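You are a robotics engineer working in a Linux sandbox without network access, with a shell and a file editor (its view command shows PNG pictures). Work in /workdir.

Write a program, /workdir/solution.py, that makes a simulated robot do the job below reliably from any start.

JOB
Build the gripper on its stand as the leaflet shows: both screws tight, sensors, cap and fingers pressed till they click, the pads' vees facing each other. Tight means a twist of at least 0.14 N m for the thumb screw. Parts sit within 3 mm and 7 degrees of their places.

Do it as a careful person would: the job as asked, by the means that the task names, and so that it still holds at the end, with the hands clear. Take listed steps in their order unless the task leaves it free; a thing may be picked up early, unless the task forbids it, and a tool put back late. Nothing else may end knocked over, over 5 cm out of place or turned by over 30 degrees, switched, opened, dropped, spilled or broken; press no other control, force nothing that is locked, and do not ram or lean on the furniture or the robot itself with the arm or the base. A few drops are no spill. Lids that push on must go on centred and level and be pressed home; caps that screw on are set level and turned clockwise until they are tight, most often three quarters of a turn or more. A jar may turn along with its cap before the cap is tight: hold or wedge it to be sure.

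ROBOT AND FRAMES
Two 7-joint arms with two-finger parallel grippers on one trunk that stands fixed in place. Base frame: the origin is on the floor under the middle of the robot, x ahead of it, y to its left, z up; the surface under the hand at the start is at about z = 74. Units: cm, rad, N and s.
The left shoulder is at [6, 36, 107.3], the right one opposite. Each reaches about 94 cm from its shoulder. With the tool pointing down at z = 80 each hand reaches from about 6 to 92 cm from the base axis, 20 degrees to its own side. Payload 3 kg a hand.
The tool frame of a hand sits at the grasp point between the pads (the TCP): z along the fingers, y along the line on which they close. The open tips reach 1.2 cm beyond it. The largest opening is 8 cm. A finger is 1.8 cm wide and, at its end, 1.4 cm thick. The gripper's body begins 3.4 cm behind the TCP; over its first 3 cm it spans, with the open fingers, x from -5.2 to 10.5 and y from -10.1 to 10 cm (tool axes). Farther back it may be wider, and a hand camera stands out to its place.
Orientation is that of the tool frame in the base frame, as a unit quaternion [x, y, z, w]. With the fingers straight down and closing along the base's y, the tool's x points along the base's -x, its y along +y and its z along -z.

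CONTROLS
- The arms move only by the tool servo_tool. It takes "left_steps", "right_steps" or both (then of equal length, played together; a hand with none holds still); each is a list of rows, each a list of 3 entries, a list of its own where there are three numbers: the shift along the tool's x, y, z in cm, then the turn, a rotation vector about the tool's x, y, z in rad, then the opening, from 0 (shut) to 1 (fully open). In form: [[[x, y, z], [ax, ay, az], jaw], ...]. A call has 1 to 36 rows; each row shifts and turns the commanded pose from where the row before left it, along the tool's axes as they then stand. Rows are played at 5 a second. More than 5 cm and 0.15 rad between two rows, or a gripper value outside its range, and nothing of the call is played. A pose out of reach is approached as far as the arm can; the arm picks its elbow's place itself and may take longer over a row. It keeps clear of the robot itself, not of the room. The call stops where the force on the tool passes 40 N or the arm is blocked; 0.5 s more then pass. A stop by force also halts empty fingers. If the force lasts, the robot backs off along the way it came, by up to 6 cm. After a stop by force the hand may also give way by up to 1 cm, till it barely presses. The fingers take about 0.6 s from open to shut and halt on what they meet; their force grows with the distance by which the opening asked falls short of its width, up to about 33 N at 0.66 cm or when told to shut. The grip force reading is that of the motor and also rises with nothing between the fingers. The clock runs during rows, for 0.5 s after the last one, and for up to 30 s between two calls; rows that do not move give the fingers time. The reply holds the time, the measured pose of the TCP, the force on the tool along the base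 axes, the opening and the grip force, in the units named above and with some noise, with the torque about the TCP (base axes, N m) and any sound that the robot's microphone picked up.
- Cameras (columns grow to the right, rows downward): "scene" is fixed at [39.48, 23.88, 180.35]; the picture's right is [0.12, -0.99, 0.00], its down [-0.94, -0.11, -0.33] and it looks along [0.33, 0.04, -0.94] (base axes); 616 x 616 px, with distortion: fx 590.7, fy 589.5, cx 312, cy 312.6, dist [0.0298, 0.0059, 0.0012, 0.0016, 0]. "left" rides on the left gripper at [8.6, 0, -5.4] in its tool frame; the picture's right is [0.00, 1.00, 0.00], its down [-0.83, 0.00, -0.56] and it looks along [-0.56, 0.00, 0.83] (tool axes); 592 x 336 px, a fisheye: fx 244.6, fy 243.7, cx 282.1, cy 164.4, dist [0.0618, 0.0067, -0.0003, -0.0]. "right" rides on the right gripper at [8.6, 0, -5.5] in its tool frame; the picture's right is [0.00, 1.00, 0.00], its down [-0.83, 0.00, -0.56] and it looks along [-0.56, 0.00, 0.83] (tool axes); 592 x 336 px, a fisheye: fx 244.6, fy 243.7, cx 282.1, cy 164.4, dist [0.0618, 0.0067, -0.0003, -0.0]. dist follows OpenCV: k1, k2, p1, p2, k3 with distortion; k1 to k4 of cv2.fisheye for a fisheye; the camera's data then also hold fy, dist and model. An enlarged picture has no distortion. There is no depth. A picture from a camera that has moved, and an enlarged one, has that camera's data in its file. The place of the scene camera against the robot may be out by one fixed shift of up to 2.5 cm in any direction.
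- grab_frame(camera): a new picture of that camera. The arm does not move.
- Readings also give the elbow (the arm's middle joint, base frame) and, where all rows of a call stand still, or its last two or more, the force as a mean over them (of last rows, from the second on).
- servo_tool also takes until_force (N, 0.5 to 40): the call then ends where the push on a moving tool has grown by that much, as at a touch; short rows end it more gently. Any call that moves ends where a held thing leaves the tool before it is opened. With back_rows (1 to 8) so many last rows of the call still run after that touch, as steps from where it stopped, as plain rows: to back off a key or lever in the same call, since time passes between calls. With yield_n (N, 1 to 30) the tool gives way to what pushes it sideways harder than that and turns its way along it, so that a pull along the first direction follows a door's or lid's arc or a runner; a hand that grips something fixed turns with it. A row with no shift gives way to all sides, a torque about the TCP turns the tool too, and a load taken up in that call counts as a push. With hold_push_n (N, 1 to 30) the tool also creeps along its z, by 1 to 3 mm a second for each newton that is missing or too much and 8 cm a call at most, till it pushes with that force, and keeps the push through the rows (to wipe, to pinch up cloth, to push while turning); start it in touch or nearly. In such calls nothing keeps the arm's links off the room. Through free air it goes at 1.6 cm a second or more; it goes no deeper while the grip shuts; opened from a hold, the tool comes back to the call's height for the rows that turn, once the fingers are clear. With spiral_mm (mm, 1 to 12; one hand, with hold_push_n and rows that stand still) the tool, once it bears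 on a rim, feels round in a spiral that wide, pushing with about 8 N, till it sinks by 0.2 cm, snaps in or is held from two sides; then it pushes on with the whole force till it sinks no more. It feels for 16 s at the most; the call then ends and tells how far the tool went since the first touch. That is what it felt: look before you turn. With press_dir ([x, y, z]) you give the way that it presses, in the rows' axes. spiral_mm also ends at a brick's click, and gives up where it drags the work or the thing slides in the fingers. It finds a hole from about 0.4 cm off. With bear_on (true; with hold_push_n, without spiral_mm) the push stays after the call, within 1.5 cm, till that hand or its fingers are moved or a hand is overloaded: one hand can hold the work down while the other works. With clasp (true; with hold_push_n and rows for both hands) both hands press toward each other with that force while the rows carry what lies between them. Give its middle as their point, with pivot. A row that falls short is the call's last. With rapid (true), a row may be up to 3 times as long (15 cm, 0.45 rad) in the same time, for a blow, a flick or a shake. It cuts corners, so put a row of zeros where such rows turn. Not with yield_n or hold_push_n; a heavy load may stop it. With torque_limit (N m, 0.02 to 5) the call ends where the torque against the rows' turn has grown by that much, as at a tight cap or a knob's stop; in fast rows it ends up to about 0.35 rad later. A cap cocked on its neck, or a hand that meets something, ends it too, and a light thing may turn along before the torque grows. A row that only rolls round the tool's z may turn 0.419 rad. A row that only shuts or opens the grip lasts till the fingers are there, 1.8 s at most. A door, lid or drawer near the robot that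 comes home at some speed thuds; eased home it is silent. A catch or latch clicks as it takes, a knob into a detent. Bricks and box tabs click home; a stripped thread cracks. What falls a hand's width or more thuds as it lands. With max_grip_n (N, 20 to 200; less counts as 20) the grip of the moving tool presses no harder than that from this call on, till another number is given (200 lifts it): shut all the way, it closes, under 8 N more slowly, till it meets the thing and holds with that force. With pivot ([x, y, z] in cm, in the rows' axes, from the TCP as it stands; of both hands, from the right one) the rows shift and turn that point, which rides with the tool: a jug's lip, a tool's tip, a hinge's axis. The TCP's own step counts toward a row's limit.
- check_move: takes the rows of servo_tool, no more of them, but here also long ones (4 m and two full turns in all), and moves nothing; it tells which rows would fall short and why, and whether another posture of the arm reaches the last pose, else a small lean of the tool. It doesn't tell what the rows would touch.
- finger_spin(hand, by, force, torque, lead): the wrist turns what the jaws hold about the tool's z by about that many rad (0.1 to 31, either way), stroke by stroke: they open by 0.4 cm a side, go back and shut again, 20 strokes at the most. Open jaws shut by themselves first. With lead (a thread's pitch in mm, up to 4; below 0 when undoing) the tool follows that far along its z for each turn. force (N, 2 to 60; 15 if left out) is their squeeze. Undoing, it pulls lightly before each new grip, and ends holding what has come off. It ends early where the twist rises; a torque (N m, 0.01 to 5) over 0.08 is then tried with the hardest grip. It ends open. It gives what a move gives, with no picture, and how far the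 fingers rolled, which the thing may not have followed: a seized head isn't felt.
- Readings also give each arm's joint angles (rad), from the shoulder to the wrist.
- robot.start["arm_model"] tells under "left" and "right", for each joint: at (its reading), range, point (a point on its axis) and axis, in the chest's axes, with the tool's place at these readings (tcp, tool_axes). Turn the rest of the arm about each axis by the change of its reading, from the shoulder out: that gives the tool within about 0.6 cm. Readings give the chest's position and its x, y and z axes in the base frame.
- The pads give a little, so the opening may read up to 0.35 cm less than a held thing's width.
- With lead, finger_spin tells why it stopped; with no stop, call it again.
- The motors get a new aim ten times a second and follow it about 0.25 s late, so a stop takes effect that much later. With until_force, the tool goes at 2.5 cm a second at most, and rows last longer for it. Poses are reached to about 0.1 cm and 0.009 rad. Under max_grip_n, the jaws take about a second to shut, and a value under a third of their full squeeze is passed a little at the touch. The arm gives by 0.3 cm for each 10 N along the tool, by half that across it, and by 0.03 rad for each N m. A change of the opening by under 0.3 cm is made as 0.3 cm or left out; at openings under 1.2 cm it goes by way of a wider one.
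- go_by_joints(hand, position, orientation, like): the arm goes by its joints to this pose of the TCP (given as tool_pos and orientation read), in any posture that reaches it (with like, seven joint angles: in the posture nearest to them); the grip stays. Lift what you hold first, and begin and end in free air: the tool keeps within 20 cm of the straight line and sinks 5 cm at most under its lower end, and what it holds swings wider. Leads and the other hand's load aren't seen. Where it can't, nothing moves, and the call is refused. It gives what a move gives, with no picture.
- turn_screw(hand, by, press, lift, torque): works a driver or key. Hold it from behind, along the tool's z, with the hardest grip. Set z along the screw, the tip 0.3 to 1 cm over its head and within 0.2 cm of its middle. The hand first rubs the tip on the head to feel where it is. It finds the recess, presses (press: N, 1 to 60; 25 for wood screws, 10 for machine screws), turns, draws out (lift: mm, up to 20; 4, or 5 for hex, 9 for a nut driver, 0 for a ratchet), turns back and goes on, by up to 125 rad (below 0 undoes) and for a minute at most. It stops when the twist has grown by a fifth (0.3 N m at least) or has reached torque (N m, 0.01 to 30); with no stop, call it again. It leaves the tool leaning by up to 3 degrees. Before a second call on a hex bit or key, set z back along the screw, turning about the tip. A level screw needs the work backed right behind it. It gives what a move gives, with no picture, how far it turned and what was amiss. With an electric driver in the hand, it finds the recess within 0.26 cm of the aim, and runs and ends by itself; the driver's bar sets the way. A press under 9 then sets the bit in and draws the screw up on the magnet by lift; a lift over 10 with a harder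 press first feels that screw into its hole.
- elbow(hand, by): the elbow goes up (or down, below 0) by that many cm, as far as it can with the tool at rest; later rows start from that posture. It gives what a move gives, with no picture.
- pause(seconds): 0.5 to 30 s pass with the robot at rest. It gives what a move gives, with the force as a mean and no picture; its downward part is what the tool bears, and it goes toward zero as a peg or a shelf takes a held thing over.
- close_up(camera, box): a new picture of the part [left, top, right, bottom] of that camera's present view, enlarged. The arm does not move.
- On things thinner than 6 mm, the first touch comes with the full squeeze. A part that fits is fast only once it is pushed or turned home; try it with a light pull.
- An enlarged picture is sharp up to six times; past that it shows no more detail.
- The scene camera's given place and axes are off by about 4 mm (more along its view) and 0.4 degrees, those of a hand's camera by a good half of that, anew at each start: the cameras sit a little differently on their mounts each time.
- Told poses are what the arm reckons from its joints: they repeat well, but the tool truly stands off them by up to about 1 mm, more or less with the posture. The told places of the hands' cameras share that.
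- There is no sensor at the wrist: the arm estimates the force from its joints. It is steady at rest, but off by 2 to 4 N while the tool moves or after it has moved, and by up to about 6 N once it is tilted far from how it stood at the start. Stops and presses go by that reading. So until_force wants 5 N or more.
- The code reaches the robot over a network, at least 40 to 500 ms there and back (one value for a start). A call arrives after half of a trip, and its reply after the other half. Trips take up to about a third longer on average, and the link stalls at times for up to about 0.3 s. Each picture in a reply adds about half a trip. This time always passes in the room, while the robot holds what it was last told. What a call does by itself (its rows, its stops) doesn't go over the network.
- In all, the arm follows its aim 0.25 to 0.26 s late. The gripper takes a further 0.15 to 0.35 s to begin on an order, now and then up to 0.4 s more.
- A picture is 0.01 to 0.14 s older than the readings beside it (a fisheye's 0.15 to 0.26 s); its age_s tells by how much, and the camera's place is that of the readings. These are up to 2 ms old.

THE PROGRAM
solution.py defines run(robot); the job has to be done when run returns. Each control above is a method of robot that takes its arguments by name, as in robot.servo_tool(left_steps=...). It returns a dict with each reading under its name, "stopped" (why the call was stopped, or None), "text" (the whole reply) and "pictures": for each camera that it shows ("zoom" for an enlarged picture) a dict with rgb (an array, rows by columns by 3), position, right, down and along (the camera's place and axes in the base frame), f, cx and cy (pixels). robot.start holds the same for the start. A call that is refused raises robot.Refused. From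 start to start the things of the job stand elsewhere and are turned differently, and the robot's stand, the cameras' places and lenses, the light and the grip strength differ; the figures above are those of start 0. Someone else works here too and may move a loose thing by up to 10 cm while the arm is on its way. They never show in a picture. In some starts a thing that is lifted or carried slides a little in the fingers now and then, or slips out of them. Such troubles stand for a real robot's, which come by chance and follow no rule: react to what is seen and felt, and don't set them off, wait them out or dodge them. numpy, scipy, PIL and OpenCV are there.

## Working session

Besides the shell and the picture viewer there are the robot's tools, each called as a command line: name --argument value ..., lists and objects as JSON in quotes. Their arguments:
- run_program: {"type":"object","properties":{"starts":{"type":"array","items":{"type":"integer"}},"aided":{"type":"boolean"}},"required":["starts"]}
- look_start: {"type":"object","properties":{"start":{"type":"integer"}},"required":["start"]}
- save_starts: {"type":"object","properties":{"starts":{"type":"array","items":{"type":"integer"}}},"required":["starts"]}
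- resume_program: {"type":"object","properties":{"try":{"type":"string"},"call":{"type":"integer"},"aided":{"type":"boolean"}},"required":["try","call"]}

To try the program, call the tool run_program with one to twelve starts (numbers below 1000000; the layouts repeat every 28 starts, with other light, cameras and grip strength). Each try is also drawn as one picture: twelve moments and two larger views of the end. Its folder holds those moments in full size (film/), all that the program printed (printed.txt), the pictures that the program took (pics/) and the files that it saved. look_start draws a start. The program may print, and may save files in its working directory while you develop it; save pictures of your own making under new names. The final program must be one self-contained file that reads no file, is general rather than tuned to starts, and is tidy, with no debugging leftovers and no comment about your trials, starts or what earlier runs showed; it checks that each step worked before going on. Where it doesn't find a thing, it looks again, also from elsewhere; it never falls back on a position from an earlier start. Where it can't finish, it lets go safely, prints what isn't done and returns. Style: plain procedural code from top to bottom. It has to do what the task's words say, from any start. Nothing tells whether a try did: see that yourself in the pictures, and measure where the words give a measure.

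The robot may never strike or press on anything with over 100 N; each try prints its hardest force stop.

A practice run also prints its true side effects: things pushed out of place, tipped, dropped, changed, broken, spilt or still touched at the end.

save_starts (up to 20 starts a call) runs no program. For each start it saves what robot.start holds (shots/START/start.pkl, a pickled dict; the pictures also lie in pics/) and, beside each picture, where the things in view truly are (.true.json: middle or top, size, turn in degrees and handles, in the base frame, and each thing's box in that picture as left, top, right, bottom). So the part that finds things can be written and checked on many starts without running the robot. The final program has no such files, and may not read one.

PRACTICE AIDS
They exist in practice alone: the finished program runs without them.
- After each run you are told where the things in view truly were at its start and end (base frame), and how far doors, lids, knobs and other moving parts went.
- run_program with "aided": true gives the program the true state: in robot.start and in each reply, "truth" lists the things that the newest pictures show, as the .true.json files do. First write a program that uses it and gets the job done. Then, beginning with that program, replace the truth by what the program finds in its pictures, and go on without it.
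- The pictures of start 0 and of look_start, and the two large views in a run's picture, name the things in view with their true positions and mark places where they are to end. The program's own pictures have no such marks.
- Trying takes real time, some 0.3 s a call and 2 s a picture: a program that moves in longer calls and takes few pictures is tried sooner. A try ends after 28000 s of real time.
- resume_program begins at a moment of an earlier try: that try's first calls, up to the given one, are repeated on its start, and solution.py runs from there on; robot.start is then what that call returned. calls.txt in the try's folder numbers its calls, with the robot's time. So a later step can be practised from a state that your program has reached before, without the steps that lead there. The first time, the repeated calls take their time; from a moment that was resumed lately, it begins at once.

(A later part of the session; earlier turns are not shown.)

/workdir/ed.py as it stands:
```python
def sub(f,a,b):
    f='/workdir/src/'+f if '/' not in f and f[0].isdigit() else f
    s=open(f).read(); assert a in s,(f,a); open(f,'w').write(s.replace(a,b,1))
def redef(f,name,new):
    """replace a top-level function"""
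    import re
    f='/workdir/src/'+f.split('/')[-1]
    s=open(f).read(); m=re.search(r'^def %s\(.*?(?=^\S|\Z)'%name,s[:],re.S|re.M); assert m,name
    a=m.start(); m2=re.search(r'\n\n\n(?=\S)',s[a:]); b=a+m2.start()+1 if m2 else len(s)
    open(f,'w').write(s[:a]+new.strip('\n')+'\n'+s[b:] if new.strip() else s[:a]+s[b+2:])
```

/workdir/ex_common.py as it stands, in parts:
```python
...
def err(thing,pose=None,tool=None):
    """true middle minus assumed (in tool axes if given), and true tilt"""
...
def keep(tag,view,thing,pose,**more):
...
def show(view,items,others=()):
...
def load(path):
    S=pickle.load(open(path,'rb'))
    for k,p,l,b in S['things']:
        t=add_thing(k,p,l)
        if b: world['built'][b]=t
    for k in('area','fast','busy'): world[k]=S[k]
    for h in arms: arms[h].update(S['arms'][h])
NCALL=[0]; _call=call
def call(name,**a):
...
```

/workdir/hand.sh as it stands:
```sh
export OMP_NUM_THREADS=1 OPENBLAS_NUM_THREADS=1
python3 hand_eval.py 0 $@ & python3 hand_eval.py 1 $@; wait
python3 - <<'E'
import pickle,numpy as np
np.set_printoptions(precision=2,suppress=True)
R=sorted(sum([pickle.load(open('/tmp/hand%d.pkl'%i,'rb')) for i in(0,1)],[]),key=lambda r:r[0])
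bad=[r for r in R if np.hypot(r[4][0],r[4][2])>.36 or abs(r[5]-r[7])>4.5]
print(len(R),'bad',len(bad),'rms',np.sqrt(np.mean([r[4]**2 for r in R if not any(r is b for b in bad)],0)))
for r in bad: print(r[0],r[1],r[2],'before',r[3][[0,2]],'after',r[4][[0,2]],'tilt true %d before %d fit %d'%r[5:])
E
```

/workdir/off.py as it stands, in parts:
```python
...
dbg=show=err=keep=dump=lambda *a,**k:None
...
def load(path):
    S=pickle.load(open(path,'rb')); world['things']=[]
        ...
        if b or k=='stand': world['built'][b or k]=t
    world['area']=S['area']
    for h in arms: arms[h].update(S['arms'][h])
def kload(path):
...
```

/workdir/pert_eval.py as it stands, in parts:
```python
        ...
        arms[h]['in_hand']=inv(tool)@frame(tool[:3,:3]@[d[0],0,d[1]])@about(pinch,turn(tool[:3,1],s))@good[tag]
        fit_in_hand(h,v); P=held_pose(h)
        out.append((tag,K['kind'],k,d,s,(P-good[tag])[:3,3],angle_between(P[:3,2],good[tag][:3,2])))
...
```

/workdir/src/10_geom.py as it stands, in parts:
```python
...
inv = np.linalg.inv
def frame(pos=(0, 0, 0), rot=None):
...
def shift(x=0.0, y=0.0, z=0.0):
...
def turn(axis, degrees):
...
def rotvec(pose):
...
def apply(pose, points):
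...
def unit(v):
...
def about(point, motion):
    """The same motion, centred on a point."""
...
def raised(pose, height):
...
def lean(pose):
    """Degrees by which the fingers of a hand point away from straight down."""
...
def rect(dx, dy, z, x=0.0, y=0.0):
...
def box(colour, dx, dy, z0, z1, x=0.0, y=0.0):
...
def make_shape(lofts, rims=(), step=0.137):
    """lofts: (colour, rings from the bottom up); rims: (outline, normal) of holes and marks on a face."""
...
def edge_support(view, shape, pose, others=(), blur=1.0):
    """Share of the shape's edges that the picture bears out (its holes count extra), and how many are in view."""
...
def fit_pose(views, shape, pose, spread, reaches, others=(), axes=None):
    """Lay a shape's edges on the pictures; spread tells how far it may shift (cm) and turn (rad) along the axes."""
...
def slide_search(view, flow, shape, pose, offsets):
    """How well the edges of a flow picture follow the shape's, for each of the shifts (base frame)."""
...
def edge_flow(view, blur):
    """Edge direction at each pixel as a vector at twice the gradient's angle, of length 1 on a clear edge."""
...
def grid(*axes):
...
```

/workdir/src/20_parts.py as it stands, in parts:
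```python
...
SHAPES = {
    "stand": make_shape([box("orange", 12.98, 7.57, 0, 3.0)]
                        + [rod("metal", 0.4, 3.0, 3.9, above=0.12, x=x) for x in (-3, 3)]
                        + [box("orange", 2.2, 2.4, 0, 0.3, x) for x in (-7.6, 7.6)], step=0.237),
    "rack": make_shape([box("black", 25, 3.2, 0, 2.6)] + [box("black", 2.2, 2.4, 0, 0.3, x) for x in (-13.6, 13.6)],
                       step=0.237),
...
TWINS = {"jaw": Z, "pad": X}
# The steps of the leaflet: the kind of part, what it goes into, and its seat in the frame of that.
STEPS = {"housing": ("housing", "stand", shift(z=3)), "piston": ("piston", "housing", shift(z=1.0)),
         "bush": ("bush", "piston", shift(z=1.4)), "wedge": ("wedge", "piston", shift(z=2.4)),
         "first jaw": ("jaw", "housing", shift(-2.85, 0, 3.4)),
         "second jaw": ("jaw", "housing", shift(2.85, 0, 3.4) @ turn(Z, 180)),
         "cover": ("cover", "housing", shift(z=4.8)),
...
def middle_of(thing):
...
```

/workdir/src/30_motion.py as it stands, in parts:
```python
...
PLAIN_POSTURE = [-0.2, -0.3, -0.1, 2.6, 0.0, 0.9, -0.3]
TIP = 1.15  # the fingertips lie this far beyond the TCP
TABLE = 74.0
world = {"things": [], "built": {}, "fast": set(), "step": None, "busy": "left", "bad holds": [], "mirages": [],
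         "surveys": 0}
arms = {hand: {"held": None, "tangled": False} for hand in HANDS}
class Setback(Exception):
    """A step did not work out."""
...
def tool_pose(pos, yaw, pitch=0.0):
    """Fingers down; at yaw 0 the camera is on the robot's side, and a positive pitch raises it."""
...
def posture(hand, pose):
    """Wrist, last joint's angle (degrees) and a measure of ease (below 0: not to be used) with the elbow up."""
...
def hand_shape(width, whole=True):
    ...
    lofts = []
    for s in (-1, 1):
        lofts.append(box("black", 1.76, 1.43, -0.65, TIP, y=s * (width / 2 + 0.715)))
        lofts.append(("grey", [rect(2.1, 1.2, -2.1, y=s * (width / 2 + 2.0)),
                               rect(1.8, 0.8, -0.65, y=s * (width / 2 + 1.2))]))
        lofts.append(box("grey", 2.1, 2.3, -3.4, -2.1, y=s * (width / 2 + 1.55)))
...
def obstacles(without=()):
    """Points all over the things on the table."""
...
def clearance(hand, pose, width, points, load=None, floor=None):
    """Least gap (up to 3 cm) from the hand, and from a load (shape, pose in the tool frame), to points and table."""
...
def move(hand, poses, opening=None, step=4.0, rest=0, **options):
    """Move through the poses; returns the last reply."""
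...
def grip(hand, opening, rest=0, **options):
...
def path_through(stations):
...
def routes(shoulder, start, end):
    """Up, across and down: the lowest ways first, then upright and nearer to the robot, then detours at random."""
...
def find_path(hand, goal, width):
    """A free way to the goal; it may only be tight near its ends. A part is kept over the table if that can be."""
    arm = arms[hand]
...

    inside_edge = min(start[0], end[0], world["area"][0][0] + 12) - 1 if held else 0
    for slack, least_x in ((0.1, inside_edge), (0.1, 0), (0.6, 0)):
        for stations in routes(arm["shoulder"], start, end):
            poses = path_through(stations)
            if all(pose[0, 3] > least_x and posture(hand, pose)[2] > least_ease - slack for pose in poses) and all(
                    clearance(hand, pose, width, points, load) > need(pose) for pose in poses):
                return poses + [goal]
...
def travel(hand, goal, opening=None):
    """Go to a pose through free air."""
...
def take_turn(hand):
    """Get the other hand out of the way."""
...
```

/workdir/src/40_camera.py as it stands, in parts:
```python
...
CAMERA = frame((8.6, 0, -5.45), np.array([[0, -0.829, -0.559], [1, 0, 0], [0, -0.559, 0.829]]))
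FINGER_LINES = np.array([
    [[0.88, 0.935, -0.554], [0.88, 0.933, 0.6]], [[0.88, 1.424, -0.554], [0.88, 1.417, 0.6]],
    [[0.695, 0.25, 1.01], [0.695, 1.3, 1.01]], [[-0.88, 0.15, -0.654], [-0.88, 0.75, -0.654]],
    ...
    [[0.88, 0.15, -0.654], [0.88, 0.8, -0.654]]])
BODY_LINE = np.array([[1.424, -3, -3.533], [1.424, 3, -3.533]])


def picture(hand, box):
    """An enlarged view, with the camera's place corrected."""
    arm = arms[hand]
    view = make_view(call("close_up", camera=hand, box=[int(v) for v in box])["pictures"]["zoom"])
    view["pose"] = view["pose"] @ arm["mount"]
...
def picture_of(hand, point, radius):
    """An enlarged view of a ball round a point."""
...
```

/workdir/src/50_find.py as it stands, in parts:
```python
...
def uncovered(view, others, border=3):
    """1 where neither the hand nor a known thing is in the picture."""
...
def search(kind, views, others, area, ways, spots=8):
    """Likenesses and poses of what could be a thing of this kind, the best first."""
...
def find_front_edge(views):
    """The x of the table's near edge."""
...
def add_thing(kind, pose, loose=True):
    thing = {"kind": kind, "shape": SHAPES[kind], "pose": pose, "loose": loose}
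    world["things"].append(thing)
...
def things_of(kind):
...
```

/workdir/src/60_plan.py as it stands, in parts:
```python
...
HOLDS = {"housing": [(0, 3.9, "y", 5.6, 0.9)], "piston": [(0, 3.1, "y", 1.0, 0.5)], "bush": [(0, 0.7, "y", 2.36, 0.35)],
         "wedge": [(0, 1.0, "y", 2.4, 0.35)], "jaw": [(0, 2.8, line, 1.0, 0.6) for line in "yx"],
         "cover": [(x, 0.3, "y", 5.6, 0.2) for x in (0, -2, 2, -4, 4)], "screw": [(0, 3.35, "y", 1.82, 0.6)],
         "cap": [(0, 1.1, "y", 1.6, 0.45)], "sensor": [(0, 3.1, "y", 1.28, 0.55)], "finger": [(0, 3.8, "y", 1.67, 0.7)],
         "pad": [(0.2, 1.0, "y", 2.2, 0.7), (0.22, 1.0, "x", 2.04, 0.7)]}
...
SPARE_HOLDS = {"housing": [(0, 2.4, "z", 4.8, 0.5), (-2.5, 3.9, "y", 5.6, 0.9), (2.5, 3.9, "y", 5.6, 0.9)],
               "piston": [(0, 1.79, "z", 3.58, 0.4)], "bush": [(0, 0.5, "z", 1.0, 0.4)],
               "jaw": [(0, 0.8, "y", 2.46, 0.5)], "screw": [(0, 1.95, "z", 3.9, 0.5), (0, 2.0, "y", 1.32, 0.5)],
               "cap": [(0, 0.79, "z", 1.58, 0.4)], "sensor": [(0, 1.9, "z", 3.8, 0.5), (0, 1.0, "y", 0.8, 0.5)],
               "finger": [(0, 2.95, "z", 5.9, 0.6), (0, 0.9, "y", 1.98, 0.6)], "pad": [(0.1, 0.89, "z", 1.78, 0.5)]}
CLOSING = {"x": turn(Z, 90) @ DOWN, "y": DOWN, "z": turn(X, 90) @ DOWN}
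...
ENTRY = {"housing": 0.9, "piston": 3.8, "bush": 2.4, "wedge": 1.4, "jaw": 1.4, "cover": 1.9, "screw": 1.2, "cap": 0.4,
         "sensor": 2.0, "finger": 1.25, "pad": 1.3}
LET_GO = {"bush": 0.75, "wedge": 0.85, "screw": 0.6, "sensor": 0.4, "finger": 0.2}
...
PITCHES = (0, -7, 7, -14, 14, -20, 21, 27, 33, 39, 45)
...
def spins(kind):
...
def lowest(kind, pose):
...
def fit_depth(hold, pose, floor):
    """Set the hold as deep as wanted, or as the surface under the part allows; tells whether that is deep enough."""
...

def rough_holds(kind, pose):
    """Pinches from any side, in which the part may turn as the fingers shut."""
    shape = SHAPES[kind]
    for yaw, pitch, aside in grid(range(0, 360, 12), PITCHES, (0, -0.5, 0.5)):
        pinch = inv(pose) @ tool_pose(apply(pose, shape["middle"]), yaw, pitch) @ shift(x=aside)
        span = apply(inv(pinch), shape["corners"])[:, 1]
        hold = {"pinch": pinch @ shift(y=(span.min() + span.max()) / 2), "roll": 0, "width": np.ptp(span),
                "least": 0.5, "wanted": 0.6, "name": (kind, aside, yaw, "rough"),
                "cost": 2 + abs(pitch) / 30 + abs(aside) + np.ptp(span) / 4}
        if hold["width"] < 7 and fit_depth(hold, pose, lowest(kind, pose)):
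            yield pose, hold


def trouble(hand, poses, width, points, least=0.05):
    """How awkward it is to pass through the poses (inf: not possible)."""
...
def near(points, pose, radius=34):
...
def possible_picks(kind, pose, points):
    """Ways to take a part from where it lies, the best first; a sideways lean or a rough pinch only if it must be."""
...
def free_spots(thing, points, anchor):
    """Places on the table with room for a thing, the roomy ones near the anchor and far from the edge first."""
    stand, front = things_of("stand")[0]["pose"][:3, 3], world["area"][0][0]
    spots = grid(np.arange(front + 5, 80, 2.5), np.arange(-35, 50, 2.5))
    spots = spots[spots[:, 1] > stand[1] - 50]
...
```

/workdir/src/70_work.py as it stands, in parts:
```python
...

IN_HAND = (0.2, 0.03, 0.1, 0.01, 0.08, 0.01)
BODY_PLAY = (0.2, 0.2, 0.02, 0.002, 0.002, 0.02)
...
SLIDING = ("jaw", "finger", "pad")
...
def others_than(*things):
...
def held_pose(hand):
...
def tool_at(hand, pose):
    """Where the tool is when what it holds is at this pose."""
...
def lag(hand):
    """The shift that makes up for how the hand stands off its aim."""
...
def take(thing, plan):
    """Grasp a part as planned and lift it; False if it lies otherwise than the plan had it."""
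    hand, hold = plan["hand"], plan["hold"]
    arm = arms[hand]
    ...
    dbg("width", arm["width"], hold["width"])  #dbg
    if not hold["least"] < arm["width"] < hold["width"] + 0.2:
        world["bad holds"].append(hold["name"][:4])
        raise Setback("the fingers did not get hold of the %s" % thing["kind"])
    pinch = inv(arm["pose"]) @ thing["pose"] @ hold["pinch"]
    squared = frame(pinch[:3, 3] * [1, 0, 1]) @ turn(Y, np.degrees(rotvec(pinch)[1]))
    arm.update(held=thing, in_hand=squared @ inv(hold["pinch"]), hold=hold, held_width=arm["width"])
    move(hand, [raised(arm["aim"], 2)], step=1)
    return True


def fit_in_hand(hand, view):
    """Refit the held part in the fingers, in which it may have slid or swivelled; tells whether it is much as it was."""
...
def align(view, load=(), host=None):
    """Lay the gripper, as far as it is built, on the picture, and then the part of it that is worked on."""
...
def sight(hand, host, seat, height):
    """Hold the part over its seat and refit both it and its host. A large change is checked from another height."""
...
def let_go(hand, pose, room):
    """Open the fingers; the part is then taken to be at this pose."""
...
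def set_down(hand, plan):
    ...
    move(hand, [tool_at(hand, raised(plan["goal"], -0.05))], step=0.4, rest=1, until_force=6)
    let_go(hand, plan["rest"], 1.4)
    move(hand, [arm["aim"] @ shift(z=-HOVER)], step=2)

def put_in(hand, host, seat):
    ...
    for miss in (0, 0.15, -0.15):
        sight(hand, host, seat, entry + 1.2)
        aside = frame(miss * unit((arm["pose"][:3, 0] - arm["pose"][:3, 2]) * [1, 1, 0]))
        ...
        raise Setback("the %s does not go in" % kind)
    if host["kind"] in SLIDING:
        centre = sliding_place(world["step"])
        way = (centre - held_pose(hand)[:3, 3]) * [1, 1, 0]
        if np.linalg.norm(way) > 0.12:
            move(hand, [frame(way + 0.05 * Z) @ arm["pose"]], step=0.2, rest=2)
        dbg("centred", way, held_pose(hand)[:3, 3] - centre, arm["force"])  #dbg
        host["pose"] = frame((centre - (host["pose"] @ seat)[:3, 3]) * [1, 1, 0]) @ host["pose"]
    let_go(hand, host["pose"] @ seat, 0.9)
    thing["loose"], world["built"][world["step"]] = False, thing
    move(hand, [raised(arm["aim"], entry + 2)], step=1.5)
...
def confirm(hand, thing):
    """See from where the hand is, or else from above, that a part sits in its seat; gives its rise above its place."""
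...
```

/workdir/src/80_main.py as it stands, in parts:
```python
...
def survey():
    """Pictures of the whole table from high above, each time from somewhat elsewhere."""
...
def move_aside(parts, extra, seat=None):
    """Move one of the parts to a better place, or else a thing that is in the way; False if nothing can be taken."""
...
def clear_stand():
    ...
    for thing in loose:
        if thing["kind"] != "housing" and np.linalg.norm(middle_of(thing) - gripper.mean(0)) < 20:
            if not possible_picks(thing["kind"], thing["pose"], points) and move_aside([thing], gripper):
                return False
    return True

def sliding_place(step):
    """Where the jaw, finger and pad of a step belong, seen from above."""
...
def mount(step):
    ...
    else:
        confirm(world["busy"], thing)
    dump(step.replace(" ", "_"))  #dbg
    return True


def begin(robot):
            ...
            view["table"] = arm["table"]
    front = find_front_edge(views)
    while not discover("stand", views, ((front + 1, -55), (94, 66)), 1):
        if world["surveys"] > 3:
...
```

View /workdir/pics/m0.png

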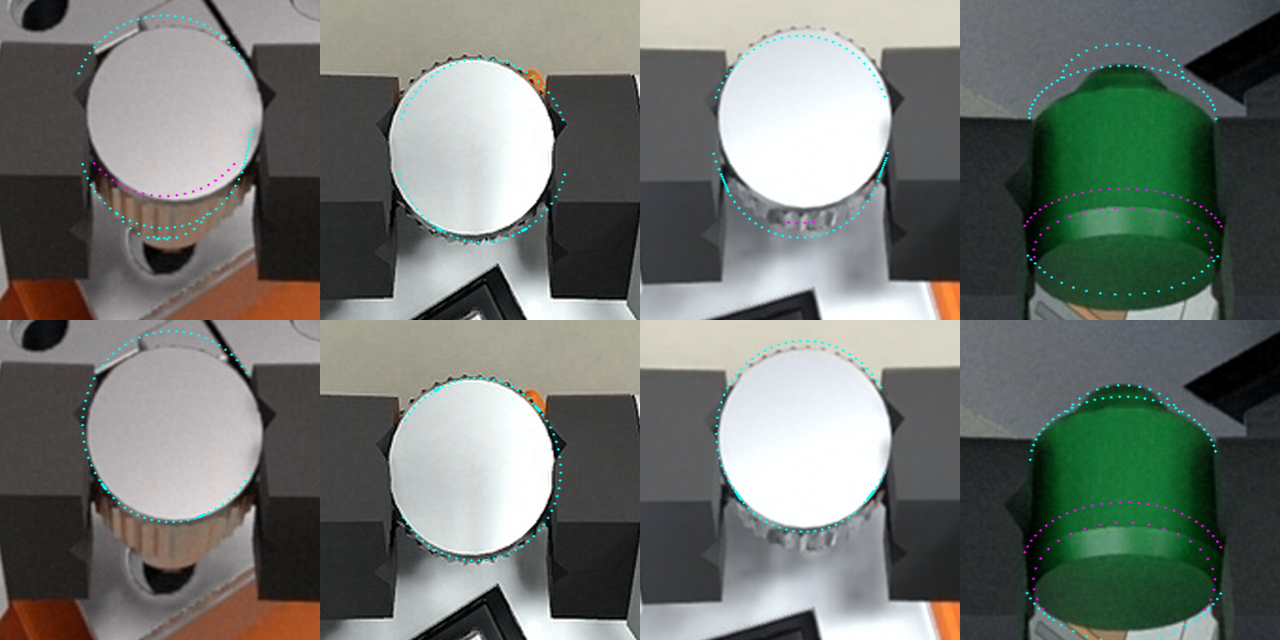

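```bash
cd /workdir; cat > t.py <<'EOF'
import sys; sys.path.insert(0,'/workdir')
from ed import *
W='70_work.py'
sub(W,'IN_HAND = (0.2, 0.03, 0.1, 0.01, 0.08, 0.01)','IN_HAND = (0.03, 0.03, 0.08, 0.01, 0.02, 0.01)')
redef(W,'fit_in_hand','''def fit_in_hand(hand, view, knocked):
    """Refit the held part, which may have slid along the fingers, and swivelled if it has knocked on something."""
    arm = arms[hand]
    thing, tool, before = arm["held"], arm["pose"], held_pose(hand)
    shape, pinch, doubt = thing["shape"], apply(tool, 0.7 * Z), [0.4, 0, 0.1]
    slides = grid(np.arange(-0.6, 0.61, 0.1), [0], np.arange(-0.6, 1.21, 0.05))
    flow, guesses = edge_flow(view, 3) * uncovered(view, [], 1)[..., None], [before]
    for swivel in range(-48, 49, 4) if knocked else [0]:
        guess = about(pinch, turn(tool[:3, 1], swivel)) @ before
        scores = slide_search(view, flow, shape, guess, slides @ tool[:3, :3].T) - np.abs(slides) @ doubt
        guesses.append(frame(tool[:3, :3] @ slides[np.argmax(scores)]) @ guess)
    fits = [fit_pose([view], shape, guess, IN_HAND, (8, 6, 4, 3), others_than(thing), tool[:3, :3]) for guess in guesses]
    supports, lengths = np.array([edge_support(view, shape, fit, view["hand"]) for fit in fits]).T
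    merits = (supports - 0.3) * lengths / max(lengths[0], 1)
    for k, change in enumerate(fit @ inv(before) for fit in fits):
        merits[k] -= np.abs((apply(change, pinch) - pinch) @ tool[:3, :3]) @ doubt + 0.15 * np.linalg.norm(rotvec(change))
    pose = fits[np.argmax(merits) if merits.max() > merits[0] + 0.08 else 0]
    dbg("in hand", apply(pose - before, shape["middle"]) @ tool[:3, :3], "ray 0", np.degrees(rotvec(inv(tool) @ pose @ inv(arm["in_hand"])))[1], (merits[0], merits.max()), "TRUE", err(thing, before, tool))  #dbg
    keep("hand", view, thing, before, tool=tool, hold=arm["hold"], knocked=knocked)  #dbg
    arm["in_hand"] = inv(tool) @ pose
''')
redef(W,'sight','''def sight(hand, host, seat, knocked):
    """Hold the part over its seat, or beside it if it would hide it, and refit both it and its host."""
    arm = arms[hand]
    thing = arm["held"]
    kind, over = thing["kind"], tool_at(hand, raised(host["pose"] @ seat, ENTRY[thing["kind"]] + 1.2))
    points, load = near(obstacles([thing]), over), (thing["shape"], arm["in_hand"])
    aside = max((1.6, -1.6, 0) if lean(over) > 45 else (0,),
                key=lambda y: min(clearance(hand, over @ shift(y=y), arm["width"], points, load), 1) + 0.4 * abs(y))
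    travel(hand, over @ shift(y=aside))
    view = picture_of(hand, held_pose(hand)[:3, 3] - Z, 7.5 if lean(over) > 45 else max(thing["shape"]["radius"] + 2, 5))
    fit_in_hand(hand, view, knocked)
    thing["pose"] = held_pose(hand)
    align(view, [thing], host)
    show(view, [(thing["shape"], held_pose(hand)), (host["shape"], host["pose"])], others_than(host, thing))  #dbg
    way = [tool_at(hand, raised(host["pose"] @ seat, rise)) for rise in (LET_GO.get(kind, 0) + 0.2, ENTRY[kind] + 1.2)]
    if trouble(hand, way, arm["width"], points, -0.1) == np.inf:
        raise Setback("the %s sits too badly in the fingers" % kind)
    if aside or knocked:
        move(hand, [way[1]], rest=1)
''')
sub(W,'sight(hand, host, seat, entry + 1.2)','sight(hand, host, seat, miss != 0)')
# camera model
C='40_camera.py'
import numpy as np,re
s=open('/workdir/src/'+C).read()
a=s.index('FINGER_LINES = '); b=s.index('\n\n\ndef picture(')
ns={'np':np}; exec(s[a:b],ns)
F=np.round(ns['FINGER_LINES']+[0,0,.13],2).tolist(); B=np.round(ns['BODY_LINE']+[0,0,.13],2).tolist()
rows=[', '.join(map(str,F[i:i+2])) for i in range(0,len(F),2)]
s=s[:a]+'FINGER_LINES = np.array([\n    '+',\n    '.join(rows)+'])\nBODY_LINE = np.array(%s)'%B+s[b:]
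open('/workdir/src/'+C,'w').write(s)
M='30_motion.py'
sub(M,'TIP = 1.15','TIP = 1.2')
sub(M,'box("black", 1.76, 1.43, -0.65, TIP','box("black", 1.76, 1.43, -0.55, TIP')
sub(M,'rect(1.8, 0.8, -0.65, y=','rect(1.8, 0.8, -0.55, y=')
EOF
python3 t.py; sed -n 5,12p src/40_camera.py
sed -i 's/fit_in_hand(h,v)/fit_in_hand(h,v,t.get("tilt",0)>5)/' hand_eval.py; sed -i 's/fit_in_hand(h,v)/fit_in_hand(h,v,False)/' rel_eval.py;  sed -i 's/fit_in_hand(h,v)/fit_in_hand(h,v,k==1)/' pert_eval.py
bash pert.sh 026,027; bash hand.sh 026,027; bash rel.sh 026,027 | cut -d' ' -f1,2,18-
```

```text
CAMERA = frame((8.6, 0, -5.45), np.array([[0, -0.829, -0.559], [1, 0, 0], [0, -0.559, 0.829]]))
FINGER_LINES = np.array([
    [[0.88, 0.94, -0.42], [0.88, 0.93, 0.73]], [[0.88, 1.42, -0.42], [0.88, 1.42, 0.73]],
    [[0.7, 0.25, 1.14], [0.7, 1.3, 1.14]], [[-0.88, 0.15, -0.52], [-0.88, 0.75, -0.52]],
    [[0.91, 1.57, -0.62], [0.98, 2.4, -1.97]], [[-0.88, 0.81, -0.62], [-1.04, 1.52, -1.77]],
    [[-0.7, 0.84, -0.52], [0.6, 0.84, -0.52]], [[0.88, 1.0, -0.52], [0.88, 1.35, -0.52]],
    [[0.88, 0.15, -0.52], [0.88, 0.8, -0.52]]])
BODY_LINE = np.array([[1.42, -3.0, -3.4], [1.42, 3.0, -3.4]])
housing 0/18 0/18 | piston 0/18 0/18 | bush 0/30 0/30 | wedge 0/20 2/20 | jaw 0/32 2/32 | cover 0/16 0/16 | screw 0/31 16/31 | cap 0/10 3/10 | sensor 0/30 10/30 | finger 0/29 0/29 | pad 0/27 0/27 | ALL 33
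284 bad 6 rms [0.11 0.06 0.09]
26/10_267_44 sensor 70 before [ 0.03 -0.05] after [ 0.03 -0.06] tilt true 7 before 0 fit 0
26/10_272_45 sensor 70 before [ 0.05 -0.1 ] after [ 0.05 -0.13] tilt true 7 before 0 fit 0
26/7_330_62 cap 0 before [0.03 0.24] after [0.03 0.21] tilt true 6 before 0 fit 0
27/16_277_45 sensor 70 before [-0.1  -0.69] after [-0.09 -0.63] tilt true 22 before 0 fit 0
27/16_283_46 sensor 70 before [-0.02 -0.68] after [ 0.13 -0.59] tilt true 22 before 0 fit 7
27/16_289_47 sensor 70 before [-0.01 -0.66] after [ 0.15 -0.47] tilt true 21 before 0 fit 6
piston 18 .02 -.02 -.07] REL [ .11 -. ] [.06 .04]
bush 31 . -.03 -.09] REL [.05 .01] [.09 .04]
wedge 20 -.08] REL [.11 . ] [.07 .05]
jaw 33 .02 . -.09] REL [ .05 -.02] [.1 .06]
cover 16 .02 .01 -.09] REL [ .06 -. ] [.05 .02]
screw 31 REL [ .08 -. ] [.06 .06]
cap 10 .03 -.01 -.09] REL [-.01 -.01] [.06 .04]
sensor 31 -.08] REL [ .07 -.01] [.06 .05]
finger 29 REL [-.03 . ] [.09 .1 ]
pad 29 .06 . -.03] REL [.02 .04] [.19 .11]
```

```bash
cd /workdir; python3 - <<'EOF' | sed 's/0\././g'
import pickle,numpy as np
np.set_printoptions(precision=2,suppress=True)
R=sorted(sum([pickle.load(open('/tmp/rel%d.pkl'%i,'rb')) for i in(0,1)],[]),key=lambda r:r[0])
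for r in R:
    if r[1] in('pad','finger') and np.abs(r[5]-r[4])[:2].max()>.2: print(r[0],r[1],r[2],'foot',r[5],'host',r[4])
EOF
for s in 17 21; do grep -E "centred|confirm (jaw|finger|pad)|refit (jaw|finger)|>> (jaw|finger|pad)" runs/027_start$s/log.txt | cut -c1-130; echo; done
```

```text
26/10_345_55 pad 0 foot [ .24  .06 -.02] host [-.02  .07  .02]
26/11_335_56 pad 0 foot [ .16  .04 -.1 ] host [-.06  .06 -.02]
26/12_308_49 pad 0 foot [ .11 -.16 -.15] host [ .23  .09 -.02]
26/13_279_45 finger 79 foot [-.16  .02  .12] host [ .1  -.04 -.1 ]
26/13_313_51 pad 0 foot [ .28 -.07 -.02] host [ .   -.04 -.05]
26/7_443_80 pad 0 foot [ .2   .   -.09] host [-.03 -.07  .  ]
26/7_458_83 pad 0 foot [ .25  .   -.11] host [ .04 -.08 -.01]
26/9_387_63 pad 0 foot [-.09  .01 -.16] host [ .21  .06 -.05]
27/14_306_49 finger 73 foot [-.02 -.05 -.01] host [ .21 -.13 -.03]
27/14_368_59 pad 0 foot [ .2   .05 -.08] host [-.03  .01  .02]
27/14_381_62 pad 0 foot [.15 .25 .02] host [.2  .03 .02]
27/15_363_60 pad 0 foot [ .27  .01 -.01] host [-.03 -.04 -.01]
27/15_377_63 pad 0 foot [-.23 -.   -.05] host [-.01  .02 -.01]
27/16_397_64 pad -7 foot [ .08  .25 -.12] host [ .03  .01 -.03]
27/17_317_48 finger 73 foot [-.08  .09  .05] host [ .05  .3  -.1 ]
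27/18_356_62 pad 0 foot [-.1  -.02 -.12] host [ .16 -.   -.09]
27/18_381_66 pad 0 foot [-.06  .01 -.2 ] host [ .16 -.02 -.1 ]
27/18_404_70 pad -7 foot [ .14  .28 -.11] host [ .03  .04 -.11]
27/21_338_54 pad 0 foot [-.15 -.06 -.18] host [ .12 -.04 -.09]
27/21_354_57 pad 0 foot [-.13 -.   -.14] host [ .14 -.04 -.09]
27/23_310_50 pad 0 foot [ .31  .01 -.01] host [ .05  .   -.01]
27/23_323_53 pad 0 foot [-.03  .17 -.04] host [ .02 -.03 -.  ]
104:15 >> jaw left (jaw 0 2.80 x 0 0)
118:17 refit jaw [ .05 0. -.01] -.04 .68 164
118:17 confirm jaw .68 0 [ .04 0. -0. ] TRUE ([ .07 -.11 -.15] 0)
129:19 >> jaw right (jaw 0 2.80 x 180 45)
143:21 refit jaw [.03 .05 0. ] .09 .74 159
143:21 confirm jaw .74 0 [.05 .05 0. ] TRUE ([ .14 -.1 -.15] 0)
276:44 >> finger right (finger 0 3.80 y 0 73)
285:45 refit jaw [ .09 -.05 0. ] .03 .45 8
287:46 centred [-.04 -.01 0. ] [ .04 .01 -2.53] [ .7 -2.3 -.1]
293:46 refit finger [ .04 -.02 -.01] -.12 .83 234
293:46 confirm finger .83 .10 [ .04 -.02 -0. ] TRUE ([.02 .01 .06] 0)
308:48 >> finger right (finger 0 3.80 y 0 73)
317:49 refit jaw [ .07 -0. 0. ] .07 .67 6
321:50 centred [-.07 .1 0. ] [ .06 -.02 -2.77] [ 1.9 -2. -.7]
327:50 refit finger [ .11 -.02 -0. ] .17 .80 222
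327:50 confirm finger .79 .10 [ .11 -.02 -0. ] TRUE ([ .07 -.06 .05] 0)
330:51 >> pad left (pad .22 1.00 x 180 0)
338:52 refit finger [-.06 .06 0. ] -.14 .82 196
340:53 centred [ .01 -.02 -0. ] [-.01 .02 1.89] [-2.4 2.8 -2. ]
343:53 confirm pad .87 0 [ .03 .04 -0. ] TRUE ([-.11 -.02 -.09] 0)
354:55 >> pad left (pad .20 1.00 y 0 -14)
363:56 refit finger [-.04 .01 -0. ] -.49 .86 206
366:57 centred [-.08 .12 -0. ] [.12 .04 1.85] [-1.5 -.1 -1.7]
369:57 confirm pad .85 0 [ .07 .17 -0. ] TRUE ([ .02 .12 -.09] 0)

94:16 >> jaw left (jaw 0 2.80 y 180 0)
107:18 refit jaw [.04 .08 0. ] -.21 .69 184
107:18 confirm jaw .60 0 [.06 .06 0. ] TRUE ([ .09 .09 -.17] 0)
107:19 >> jaw right (jaw 0 2.80 y 180 0)
121:21 refit jaw [.06 .08 .01] .04 .66 202
121:21 confirm jaw .66 0 [.05 .07 0. ] TRUE ([-.02 -.02 -.2 ] 0)
275:46 >> finger right (finger 0 3.80 y 0 73)
285:47 refit jaw [0. .16 0. ] -.02 .67 6
287:48 centred [-.09 -.08 0. ] [ .09 .08 -2.48] [-1. -.7 2.2]
292:48 refit finger [.1 .11 .01] .12 .86 225
292:48 confirm finger .86 .10 [.1 .15 0. ] TRUE ([.02 .02 .01] 0)
309:51 >> finger left (finger 0 3.80 y 0 73)
318:52 refit jaw [-.01 .05 -0. ] -.00 .36 23
320:53 centred [ .01 -.12 0. ] [-.01 .12 -2.62] [-2.4 -1.9 1.8]
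325:53 refit finger [ .06 .03 -0. ] -1.16 .80 224
325:53 confirm finger .77 .10 [ .06 .02 -0. ] TRUE ([.04 .07 .01] 0)
328:54 >> pad right (pad .20 1.00 y 0 0)
338:55 refit finger [-.03 -.04 0. ] -.03 .86 210
341:56 centred [-.1 -.12 -0. ] [-.04 .04 1.91] [-.4 1.2 .9]
344:56 confirm pad .93 0 [ .04 -.02 0. ] TRUE ([-.02 -.15 -.14] 0)
344:57 >> pad left (pad .20 1.00 y 0 0)
354:58 refit finger [-.03 -.28 0. ] -.16 .85 210
357:59 centred [-.02 .27 -0. ] [ .02 -.09 2. ] [ .3 -1.8 -.6]
360:59 confirm pad .88 0 [-.04 .18 -0. ] TRUE ([-.03 .22 -.13] 0)
```

```bash
cd /workdir; python3 - <<'EOF'
import glob,re,pickle,os
import numpy as np
np.set_printoptions(precision=0,suppress=True)
for f in sorted(glob.glob('/workdir/runs/02[3-7]_*/log.txt')):
    d=os.path.dirname(f); st=d.split('runs/0')[1].replace('_start','/')
    S=glob.glob(d+'/state_*survey.pkl')
    if not S: continue
    stand=[t for t in pickle.load(open(S[0],'rb'))['things'] if t[0]=='stand'][0][1][:3,3]
    for l in open(f):
        m=re.search(r'^(\d+):\d+ !! SETBACK the (\w+) slipped.*\[(.*?)\]',l)
        if m and st!='27/24':
            p=np.array([float(x) for x in m[3].split()]); K=[k for k in sorted(glob.glob(d+'/k_round*')) if 0<int(k.split('_')[-2])-int(m[1])<12]
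            land=''
            if K:
                T=[t for k in K for t in pickle.load(open(k,'rb'))['truth'] if t['name'].split()[-1].replace('plate','cover')==m[2]]
                if T: t=min(T,key=lambda t:np.linalg.norm(t['centre'][:2]-p[:2])); land='lands %s tilt %s dist %.0f'%(np.array(t['centre'])-stand,t.get('tilt'),np.linalg.norm(t['centre'][:2]-p[:2]))
            print(st,m[2],'at',p-stand,land)
EOF
```

```text
23/1 jaw at [-14.  -0.  10.] lands [-14.  -4.   2.] tilt 0 dist 4
23/3 bush at [ 2. 15. 12.] lands [ 2. 15.  0.] tilt 0 dist 0
23/3 screw at [  3. -19.  12.] lands [  4. -25.   1.] tilt 81 dist 7
23/7 piston at [-7. 19.  6.] lands [-8. 24.  1.] tilt 101 dist 4
26/10 piston at [-4.  9. 16.] lands [-4.  9.  2.] tilt 0 dist 0
26/11 pad at [-15. -39.  20.] lands [-13. -39.   1.] tilt 0 dist 2
26/2 screw at [  7. -13.   8.] 
26/2 jaw at [-11. -15.  16.] lands [-12. -17.   2.] tilt 0 dist 2
26/6 screw at [-13. -14.  13.] lands [ 2. -4.  9.] tilt 0 dist 18
26/7 jaw at [  1. -12.  16.] lands [  1. -14.   2.] tilt 0 dist 2
26/7 jaw at [-6. -2. 16.] lands [ 0. -3.  8.] tilt 0 dist 6
26/7 cover at [ 3. 14. 16.] lands [ 5. 16.  0.] tilt 0 dist 3
26/7 cover at [ 1. 18.  8.] lands [ 4. 16.  0.] tilt 0 dist 4
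27/18 cover at [-1. 33. 16.] lands [ 0. 34.  1.] tilt 0 dist 2
27/19 jaw at [-15. -35.  12.] lands [-43. -32. -72.] tilt 0 dist 28
```

```bash
cd /workdir; cat > t.py <<'EOF'
import sys; sys.path.insert(0,'/workdir')
from ed import *
M='30_motion.py'; P='60_plan.py'; W='70_work.py'; A='80_main.py'
redef(M,'routes','''def routes(shoulder, start, end, edge):
    """Up, across and down: the lowest ways first, then upright and nearer to the robot, then detours at random.
    The higher they go, the further they keep behind the x of the edge."""
    chance = np.random.default_rng(0)
    for k, (back, height) in enumerate([(0, 0), (0, 8), (0, 12), (0, 16), (8, 12), (8, 20), (0, 22), (18, 20)] * 25):
        tops = [np.r_[c[:2], max(c[2], TABLE + height), c[3:]] for c in (start, end)]
        turns = [np.r_[c[:3] - back * unit((c[:3] - shoulder) * [1, 1, 0]), 0, 0, c[5]] for c in tops] * bool(back)
        if k > 7:
            turns = [c + chance.normal([0, 0, 3, 0, 0, 0], [5, 5, 3, 0.25, 0.25, 20]) for c in turns or tops]
        between = [np.r_[max(c[0], edge + min(c[2] - TABLE + 4, 15)), c[1:]] for c in [tops[0], *turns, tops[1]]]
        yield [start, *between, end]
''')
sub(M,'''    inside_edge = min(start[0], end[0], world["area"][0][0] + 12) - 1 if held else 0
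    for slack, least_x in ((0.1, inside_edge), (0.1, 0), (0.6, 0)):
        for stations in routes(arm["shoulder"], start, end):
            poses = path_through(stations)
            if all(pose[0, 3] > least_x and posture(hand, pose)[2] > least_ease - slack for pose in poses) and all(
''','''    for slack, edge in ([(0.1, world["front"]), (0.1, world["front"] - 6)] if held else []) + [(0.1, 0), (0.6, 0)]:
        for stations in routes(arm["shoulder"], start, end, edge):
            poses = path_through(stations)
            if all(posture(hand, pose)[2] > least_ease - slack for pose in poses) and all(
''')
sub(M,'A part is kept over the table if that can be.',"A part is kept off the table's edge if that can be.")
sub(P,'''    stand, front = things_of("stand")[0]["pose"][:3, 3], world["area"][0][0]
''','''    stand, front = things_of("stand")[0]["pose"][:3, 3], world["front"]
''')
sub(A,'''    front = find_front_edge(views)
''','''    front = world["front"] = find_front_edge(views)
''')
# rough holds
redef(P,'rough_holds','''def rough_holds(kind, pose):
    """Pinches from any side, in which the part may turn as the fingers shut; best near a line that it is held along."""
    shape, places = SHAPES[kind], HOLDS[kind] + SPARE_HOLDS.get(kind, [])
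    lines = np.array([(spin @ CLOSING[place[2]])[:3, 1] for place in places for spin in spins(kind)])
    for yaw, pitch, aside in grid(range(0, 360, 12), PITCHES, (0, -0.5, 0.5)):
        pinch = inv(pose) @ tool_pose(apply(pose, shape["middle"]), yaw, pitch) @ shift(x=aside)
        span = apply(inv(pinch), shape["corners"])[:, 1]
        askew = np.arccos(min(np.abs(lines @ pinch[:3, 1]).max(), 1))
        hold = {"pinch": pinch @ shift(y=(span.min() + span.max()) / 2), "roll": 0, "width": np.ptp(span), "least": 0.5,
                "wanted": 0.6, "name": (kind, "rough", aside, np.argmax(np.abs(pinch[:3, 1]))),
                "cost": 2 + abs(pitch) / 30 + abs(aside) + 2 * askew + np.ptp(span) / 5}
        if hold["width"] < 7 and fit_depth(hold, pose, lowest(kind, pose)):
            yield pose, hold
''')
sub(W,'''    if not hold["least"] < arm["width"] < hold["width"] + 0.2:
        world["bad holds"].append(hold["name"][:4])
''','''    world["bad holds"].append(hold["name"][:4])
    if not hold["least"] < arm["width"] < hold["width"] + 0.2:
''')
sub(W,'''    move(hand, [raised(arm["aim"], 2)], step=1)
    return True
''','''    move(hand, [raised(arm["aim"], 2)], step=1)
    world["bad holds"].pop()
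    return True
''')
sub(W,'''    """Grasp a part as planned and lift it; False if it lies otherwise than the plan had it."""''','''    """Grasp a part as planned and lift it; False if it lies otherwise than the plan had it.
    The hold counts as a bad one until the part is off the table."""''')
sub(A,'''            if not possible_picks(thing["kind"], thing["pose"], points) and move_aside([thing], gripper):
''','''            picks = [pick for pick in possible_picks(thing["kind"], thing["pose"], points) if pick["cost"] < 3.5]
            if not picks and move_aside([thing], gripper):
''')
# centring of the jaws
sub(W,'''    if host["kind"] in SLIDING:
        centre = sliding_place(world["step"])
        way = (centre - held_pose(hand)[:3, 3]) * [1, 1, 0]
        if np.linalg.norm(way) > 0.12:
            move(hand, [frame(way + 0.05 * Z) @ arm["pose"]], step=0.2, rest=2)
        dbg("centred", way, held_pose(hand)[:3, 3] - centre, arm["force"])  #dbg
        host["pose"] = frame((centre - (host["pose"] @ seat)[:3, 3]) * [1, 1, 0]) @ host["pose"]
    let_go(hand, host["pose"] @ seat, 0.9)
''','''    thing["grip"] = hand, inv(host["pose"] @ seat) @ arm["pose"]
    let_go(hand, host["pose"] @ seat, 0.9)
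''')
redef(A,'sliding_place','')
EOF
python3 t.py; grep -n "thing\[\"pose\"\] = host" src/80_main.py; sed -n '/^def put_in/,/^def seated/p' src/70_work.py
```

```text
175:        thing["pose"] = host["pose"] @ seat
def put_in(hand, host, seat):
    """Lower the held part into its seat (given in the frame of its host) and let go."""
    arm = arms[hand]
    thing = arm["held"]
    kind = thing["kind"]
    entry, drop = ENTRY[kind], LET_GO.get(kind, 0)
    deep = drop + (0.15 if kind in ("bush", "wedge", "cap") else 0.35)

    def aim(height):
        return tool_at(hand, raised(host["pose"] @ seat, height))

    def offset():
        return held_pose(hand)[:3, 3] - (host["pose"] @ seat)[:3, 3]

    for miss in (0, 0.15, -0.15):
        sight(hand, host, seat, miss != 0)
        aside = frame(miss * unit((arm["pose"][:3, 0] - arm["pose"][:3, 2]) * [1, 1, 0]))
        move(hand, [aside @ lag(hand) @ aim(entry + 0.4)], rest=1)
        dbg("entry", offset())  #dbg
        bottom = aside @ lag(hand) @ aim(drop - 0.2 * (lean(arm["aim"]) < 45))
        reply = move(hand, [bottom], step=0.4, rest=1, until_force=7)
        dbg("down", offset(), arm["force"], extra(reply))  #dbg
        home = offset()[2] < deep and kind != "cap"
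        if not home and (kind != "bush" or offset()[2] < 1.5):
            reply = move(hand, [arm["aim"]], rest=3, hold_push_n=22 if kind == "cap" else 8, spiral_mm=4,
                         press_dir=(-arm["aim"][2, :3]).tolist())
            dbg("spiral", offset(), arm["force"], extra(reply))  #dbg
            sunk = offset()[2] < deep + 0.25 * (kind == "screw" and "sank" in (reply["stopped"] or ""))
            home = sunk and np.linalg.norm(offset()[:2]) < 0.65 or clicked()
        if home:
            break
        move(hand, [raised(arm["aim"], entry + 1.2 - offset()[2])], step=0.5, rest=1)
    else:
        raise Setback("the %s does not go in" % kind)
    thing["grip"] = hand, inv(host["pose"] @ seat) @ arm["pose"]
    let_go(hand, host["pose"] @ seat, 0.9)
    thing["loose"], world["built"][world["step"]] = False, thing
    move(hand, [raised(arm["aim"], entry + 2)], step=1.5)


def seated(view, thing, rises):
```

```bash
cd /workdir; cat > t.py <<'EOF'
import sys; sys.path.insert(0,'/workdir')
from ed import *
M='30_motion.py'; P='60_plan.py'; W='70_work.py'; A='80_main.py'
sub(W,'''    thing["grip"] = hand, inv(host["pose"] @ seat) @ arm["pose"]
''','')
open('/workdir/src/'+W,'a').write('''

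def draw_in(pad):
    """A jaw has play in its channel, mostly outwards: if it stands out, draw it in by its pad."""
    for _ in range(2):
        out = abs(apply(inv(world["built"]["cover"]["pose"]), pad["pose"][:3, 3])[0]) - JAW_PLACE
        picks = possible_picks("pad", pad["pose"], obstacles([pad])) if out > 0.07 else []
        dbg("out", out, len(picks), "TRUE", err(pad), err(world["built"]["cover"]))  #dbg
        if not picks:
            return
        hand, tool, opening = picks[0]["hand"], picks[0]["pose"] @ picks[0]["hold"]["grasp"], picks[0]["opening"]
        take_turn(hand)
        travel(hand, raised(tool, 3), opening)
        if not move(hand, [lag(hand) @ tool], step=1, rest=1, until_force=8)["stopped"]:
            grip(hand, 0)
            move(hand, [frame((out + 0.2) * pad["pose"][:3, 0]) @ arms[hand]["aim"]], step=0.2, rest=2)
            dbg("drawn", arms[hand]["force"], arms[hand]["width"])  #dbg
            grip(hand, opening, rest=2)
            pad["pose"] = pad["pose"] @ shift(x=out)
        move(hand, [raised(arms[hand]["aim"], 3)], step=1.5)
        confirm(hand, pad)
''')
sub(A,'''        confirm(world["busy"], thing)
''','''        confirm(world["busy"], thing)
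        if thing["kind"] == "pad":
            draw_in(thing)
''')
S='20_parts.py'
sub(S,'''# The steps of the leaflet:''','''JAW_PLACE = 2.85
# The steps of the leaflet:''')
sub(S,'shift(-2.85, 0, 3.4)','shift(-JAW_PLACE, 0, 3.4)'); sub(S,'shift(2.85, 0, 3.4)','shift(JAW_PLACE, 0, 3.4)')
sub(W,'''    let_go(hand, plan["rest"], 1.4)
''','''    arm["held"]["moved"] = True
    let_go(hand, plan["rest"], 1.4)
''')
sub(A,'''        if thing["kind"] != "housing" and np.linalg.norm(middle_of(thing) - gripper.mean(0)) < 20:''','''        if thing["kind"] != "housing" and not thing["moved"] and np.linalg.norm(middle_of(thing) - gripper.mean(0)) < 20:''')
sub('50_find.py','"loose": loose}','"loose": loose, "moved": False}')
sub('/workdir/ex_common.py',"    for k in('area','fast','busy'): world[k]=S[k]\n","    for k in('area','fast','busy'): world[k]=S[k]\n    world['front']=S['area'][0][0]-.5\n")
sub('/workdir/off.py',"    world['area']=S['area']\n","    world['area']=S['area']; world['front']=S['area'][0][0]-.5\n")
EOF
python3 t.py; ./build.sh ex_common.py; cat > t.py <<'EOF'
exec(open('off.py').read())
for f in sorted(glob.glob('runs/02[67]_*/state_*survey.pkl')):
    load(f); t0=time.time(); print(f.split('/')[1],'front %.1f'%world['front'],end=' ')
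    outline = make_shape([box("grey", 11, 5.6, 3, 11), box("grey", 8, 2.2, 11, 15)])
    gripper = apply(things_of("stand")[0]["pose"], outline["skin"])
    loose = [thing for thing in world["things"] if thing["loose"]]
    points = np.vstack([gripper, obstacles(loose)])
    for thing in loose:
        if thing["kind"] != "housing" and np.linalg.norm(middle_of(thing) - gripper.mean(0)) < 20:
            p=possible_picks(thing['kind'],thing['pose'],points)
            if not p or p[0]['cost']>2: print(thing['kind'],p and '%.1f%s'%(p[0]['cost'],'R'*('rough' in p[0]['hold']['name'])),end=' ')
    print()
EOF
python3 t.py
```

```text
026_start10 front 57.1 wedge 3.8 
026_start11 front 52.0 
026_start12 front 52.1 jaw [] 
026_start13 front 52.1 
026_start2 front 57.0 jaw 3.1 screw [] 
026_start6 front 52.1 finger 2.3 pad [] screw 3.8R 
026_start7 front 52.0 wedge 3.8 pad [] 
026_start9 front 52.2 wedge 3.3 screw [] 
027_start14 front 52.2 
027_start15 front 52.2 wedge 6.0R screw 5.8R 
027_start16 front 57.1 jaw [] screw 2.3 
027_start17 front 57.1 pad 4.4 screw [] 
027_start18 front 52.0 finger 2.4 
027_start19 front 52.0 finger 6.7R 
027_start20 front 52.2 pad [] 
027_start21 front 52.0 sensor 2.1 
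027_start23 front 52.0 finger [] screw 6.3R 
027_start24 front 52.0 wedge 5.5R 
```

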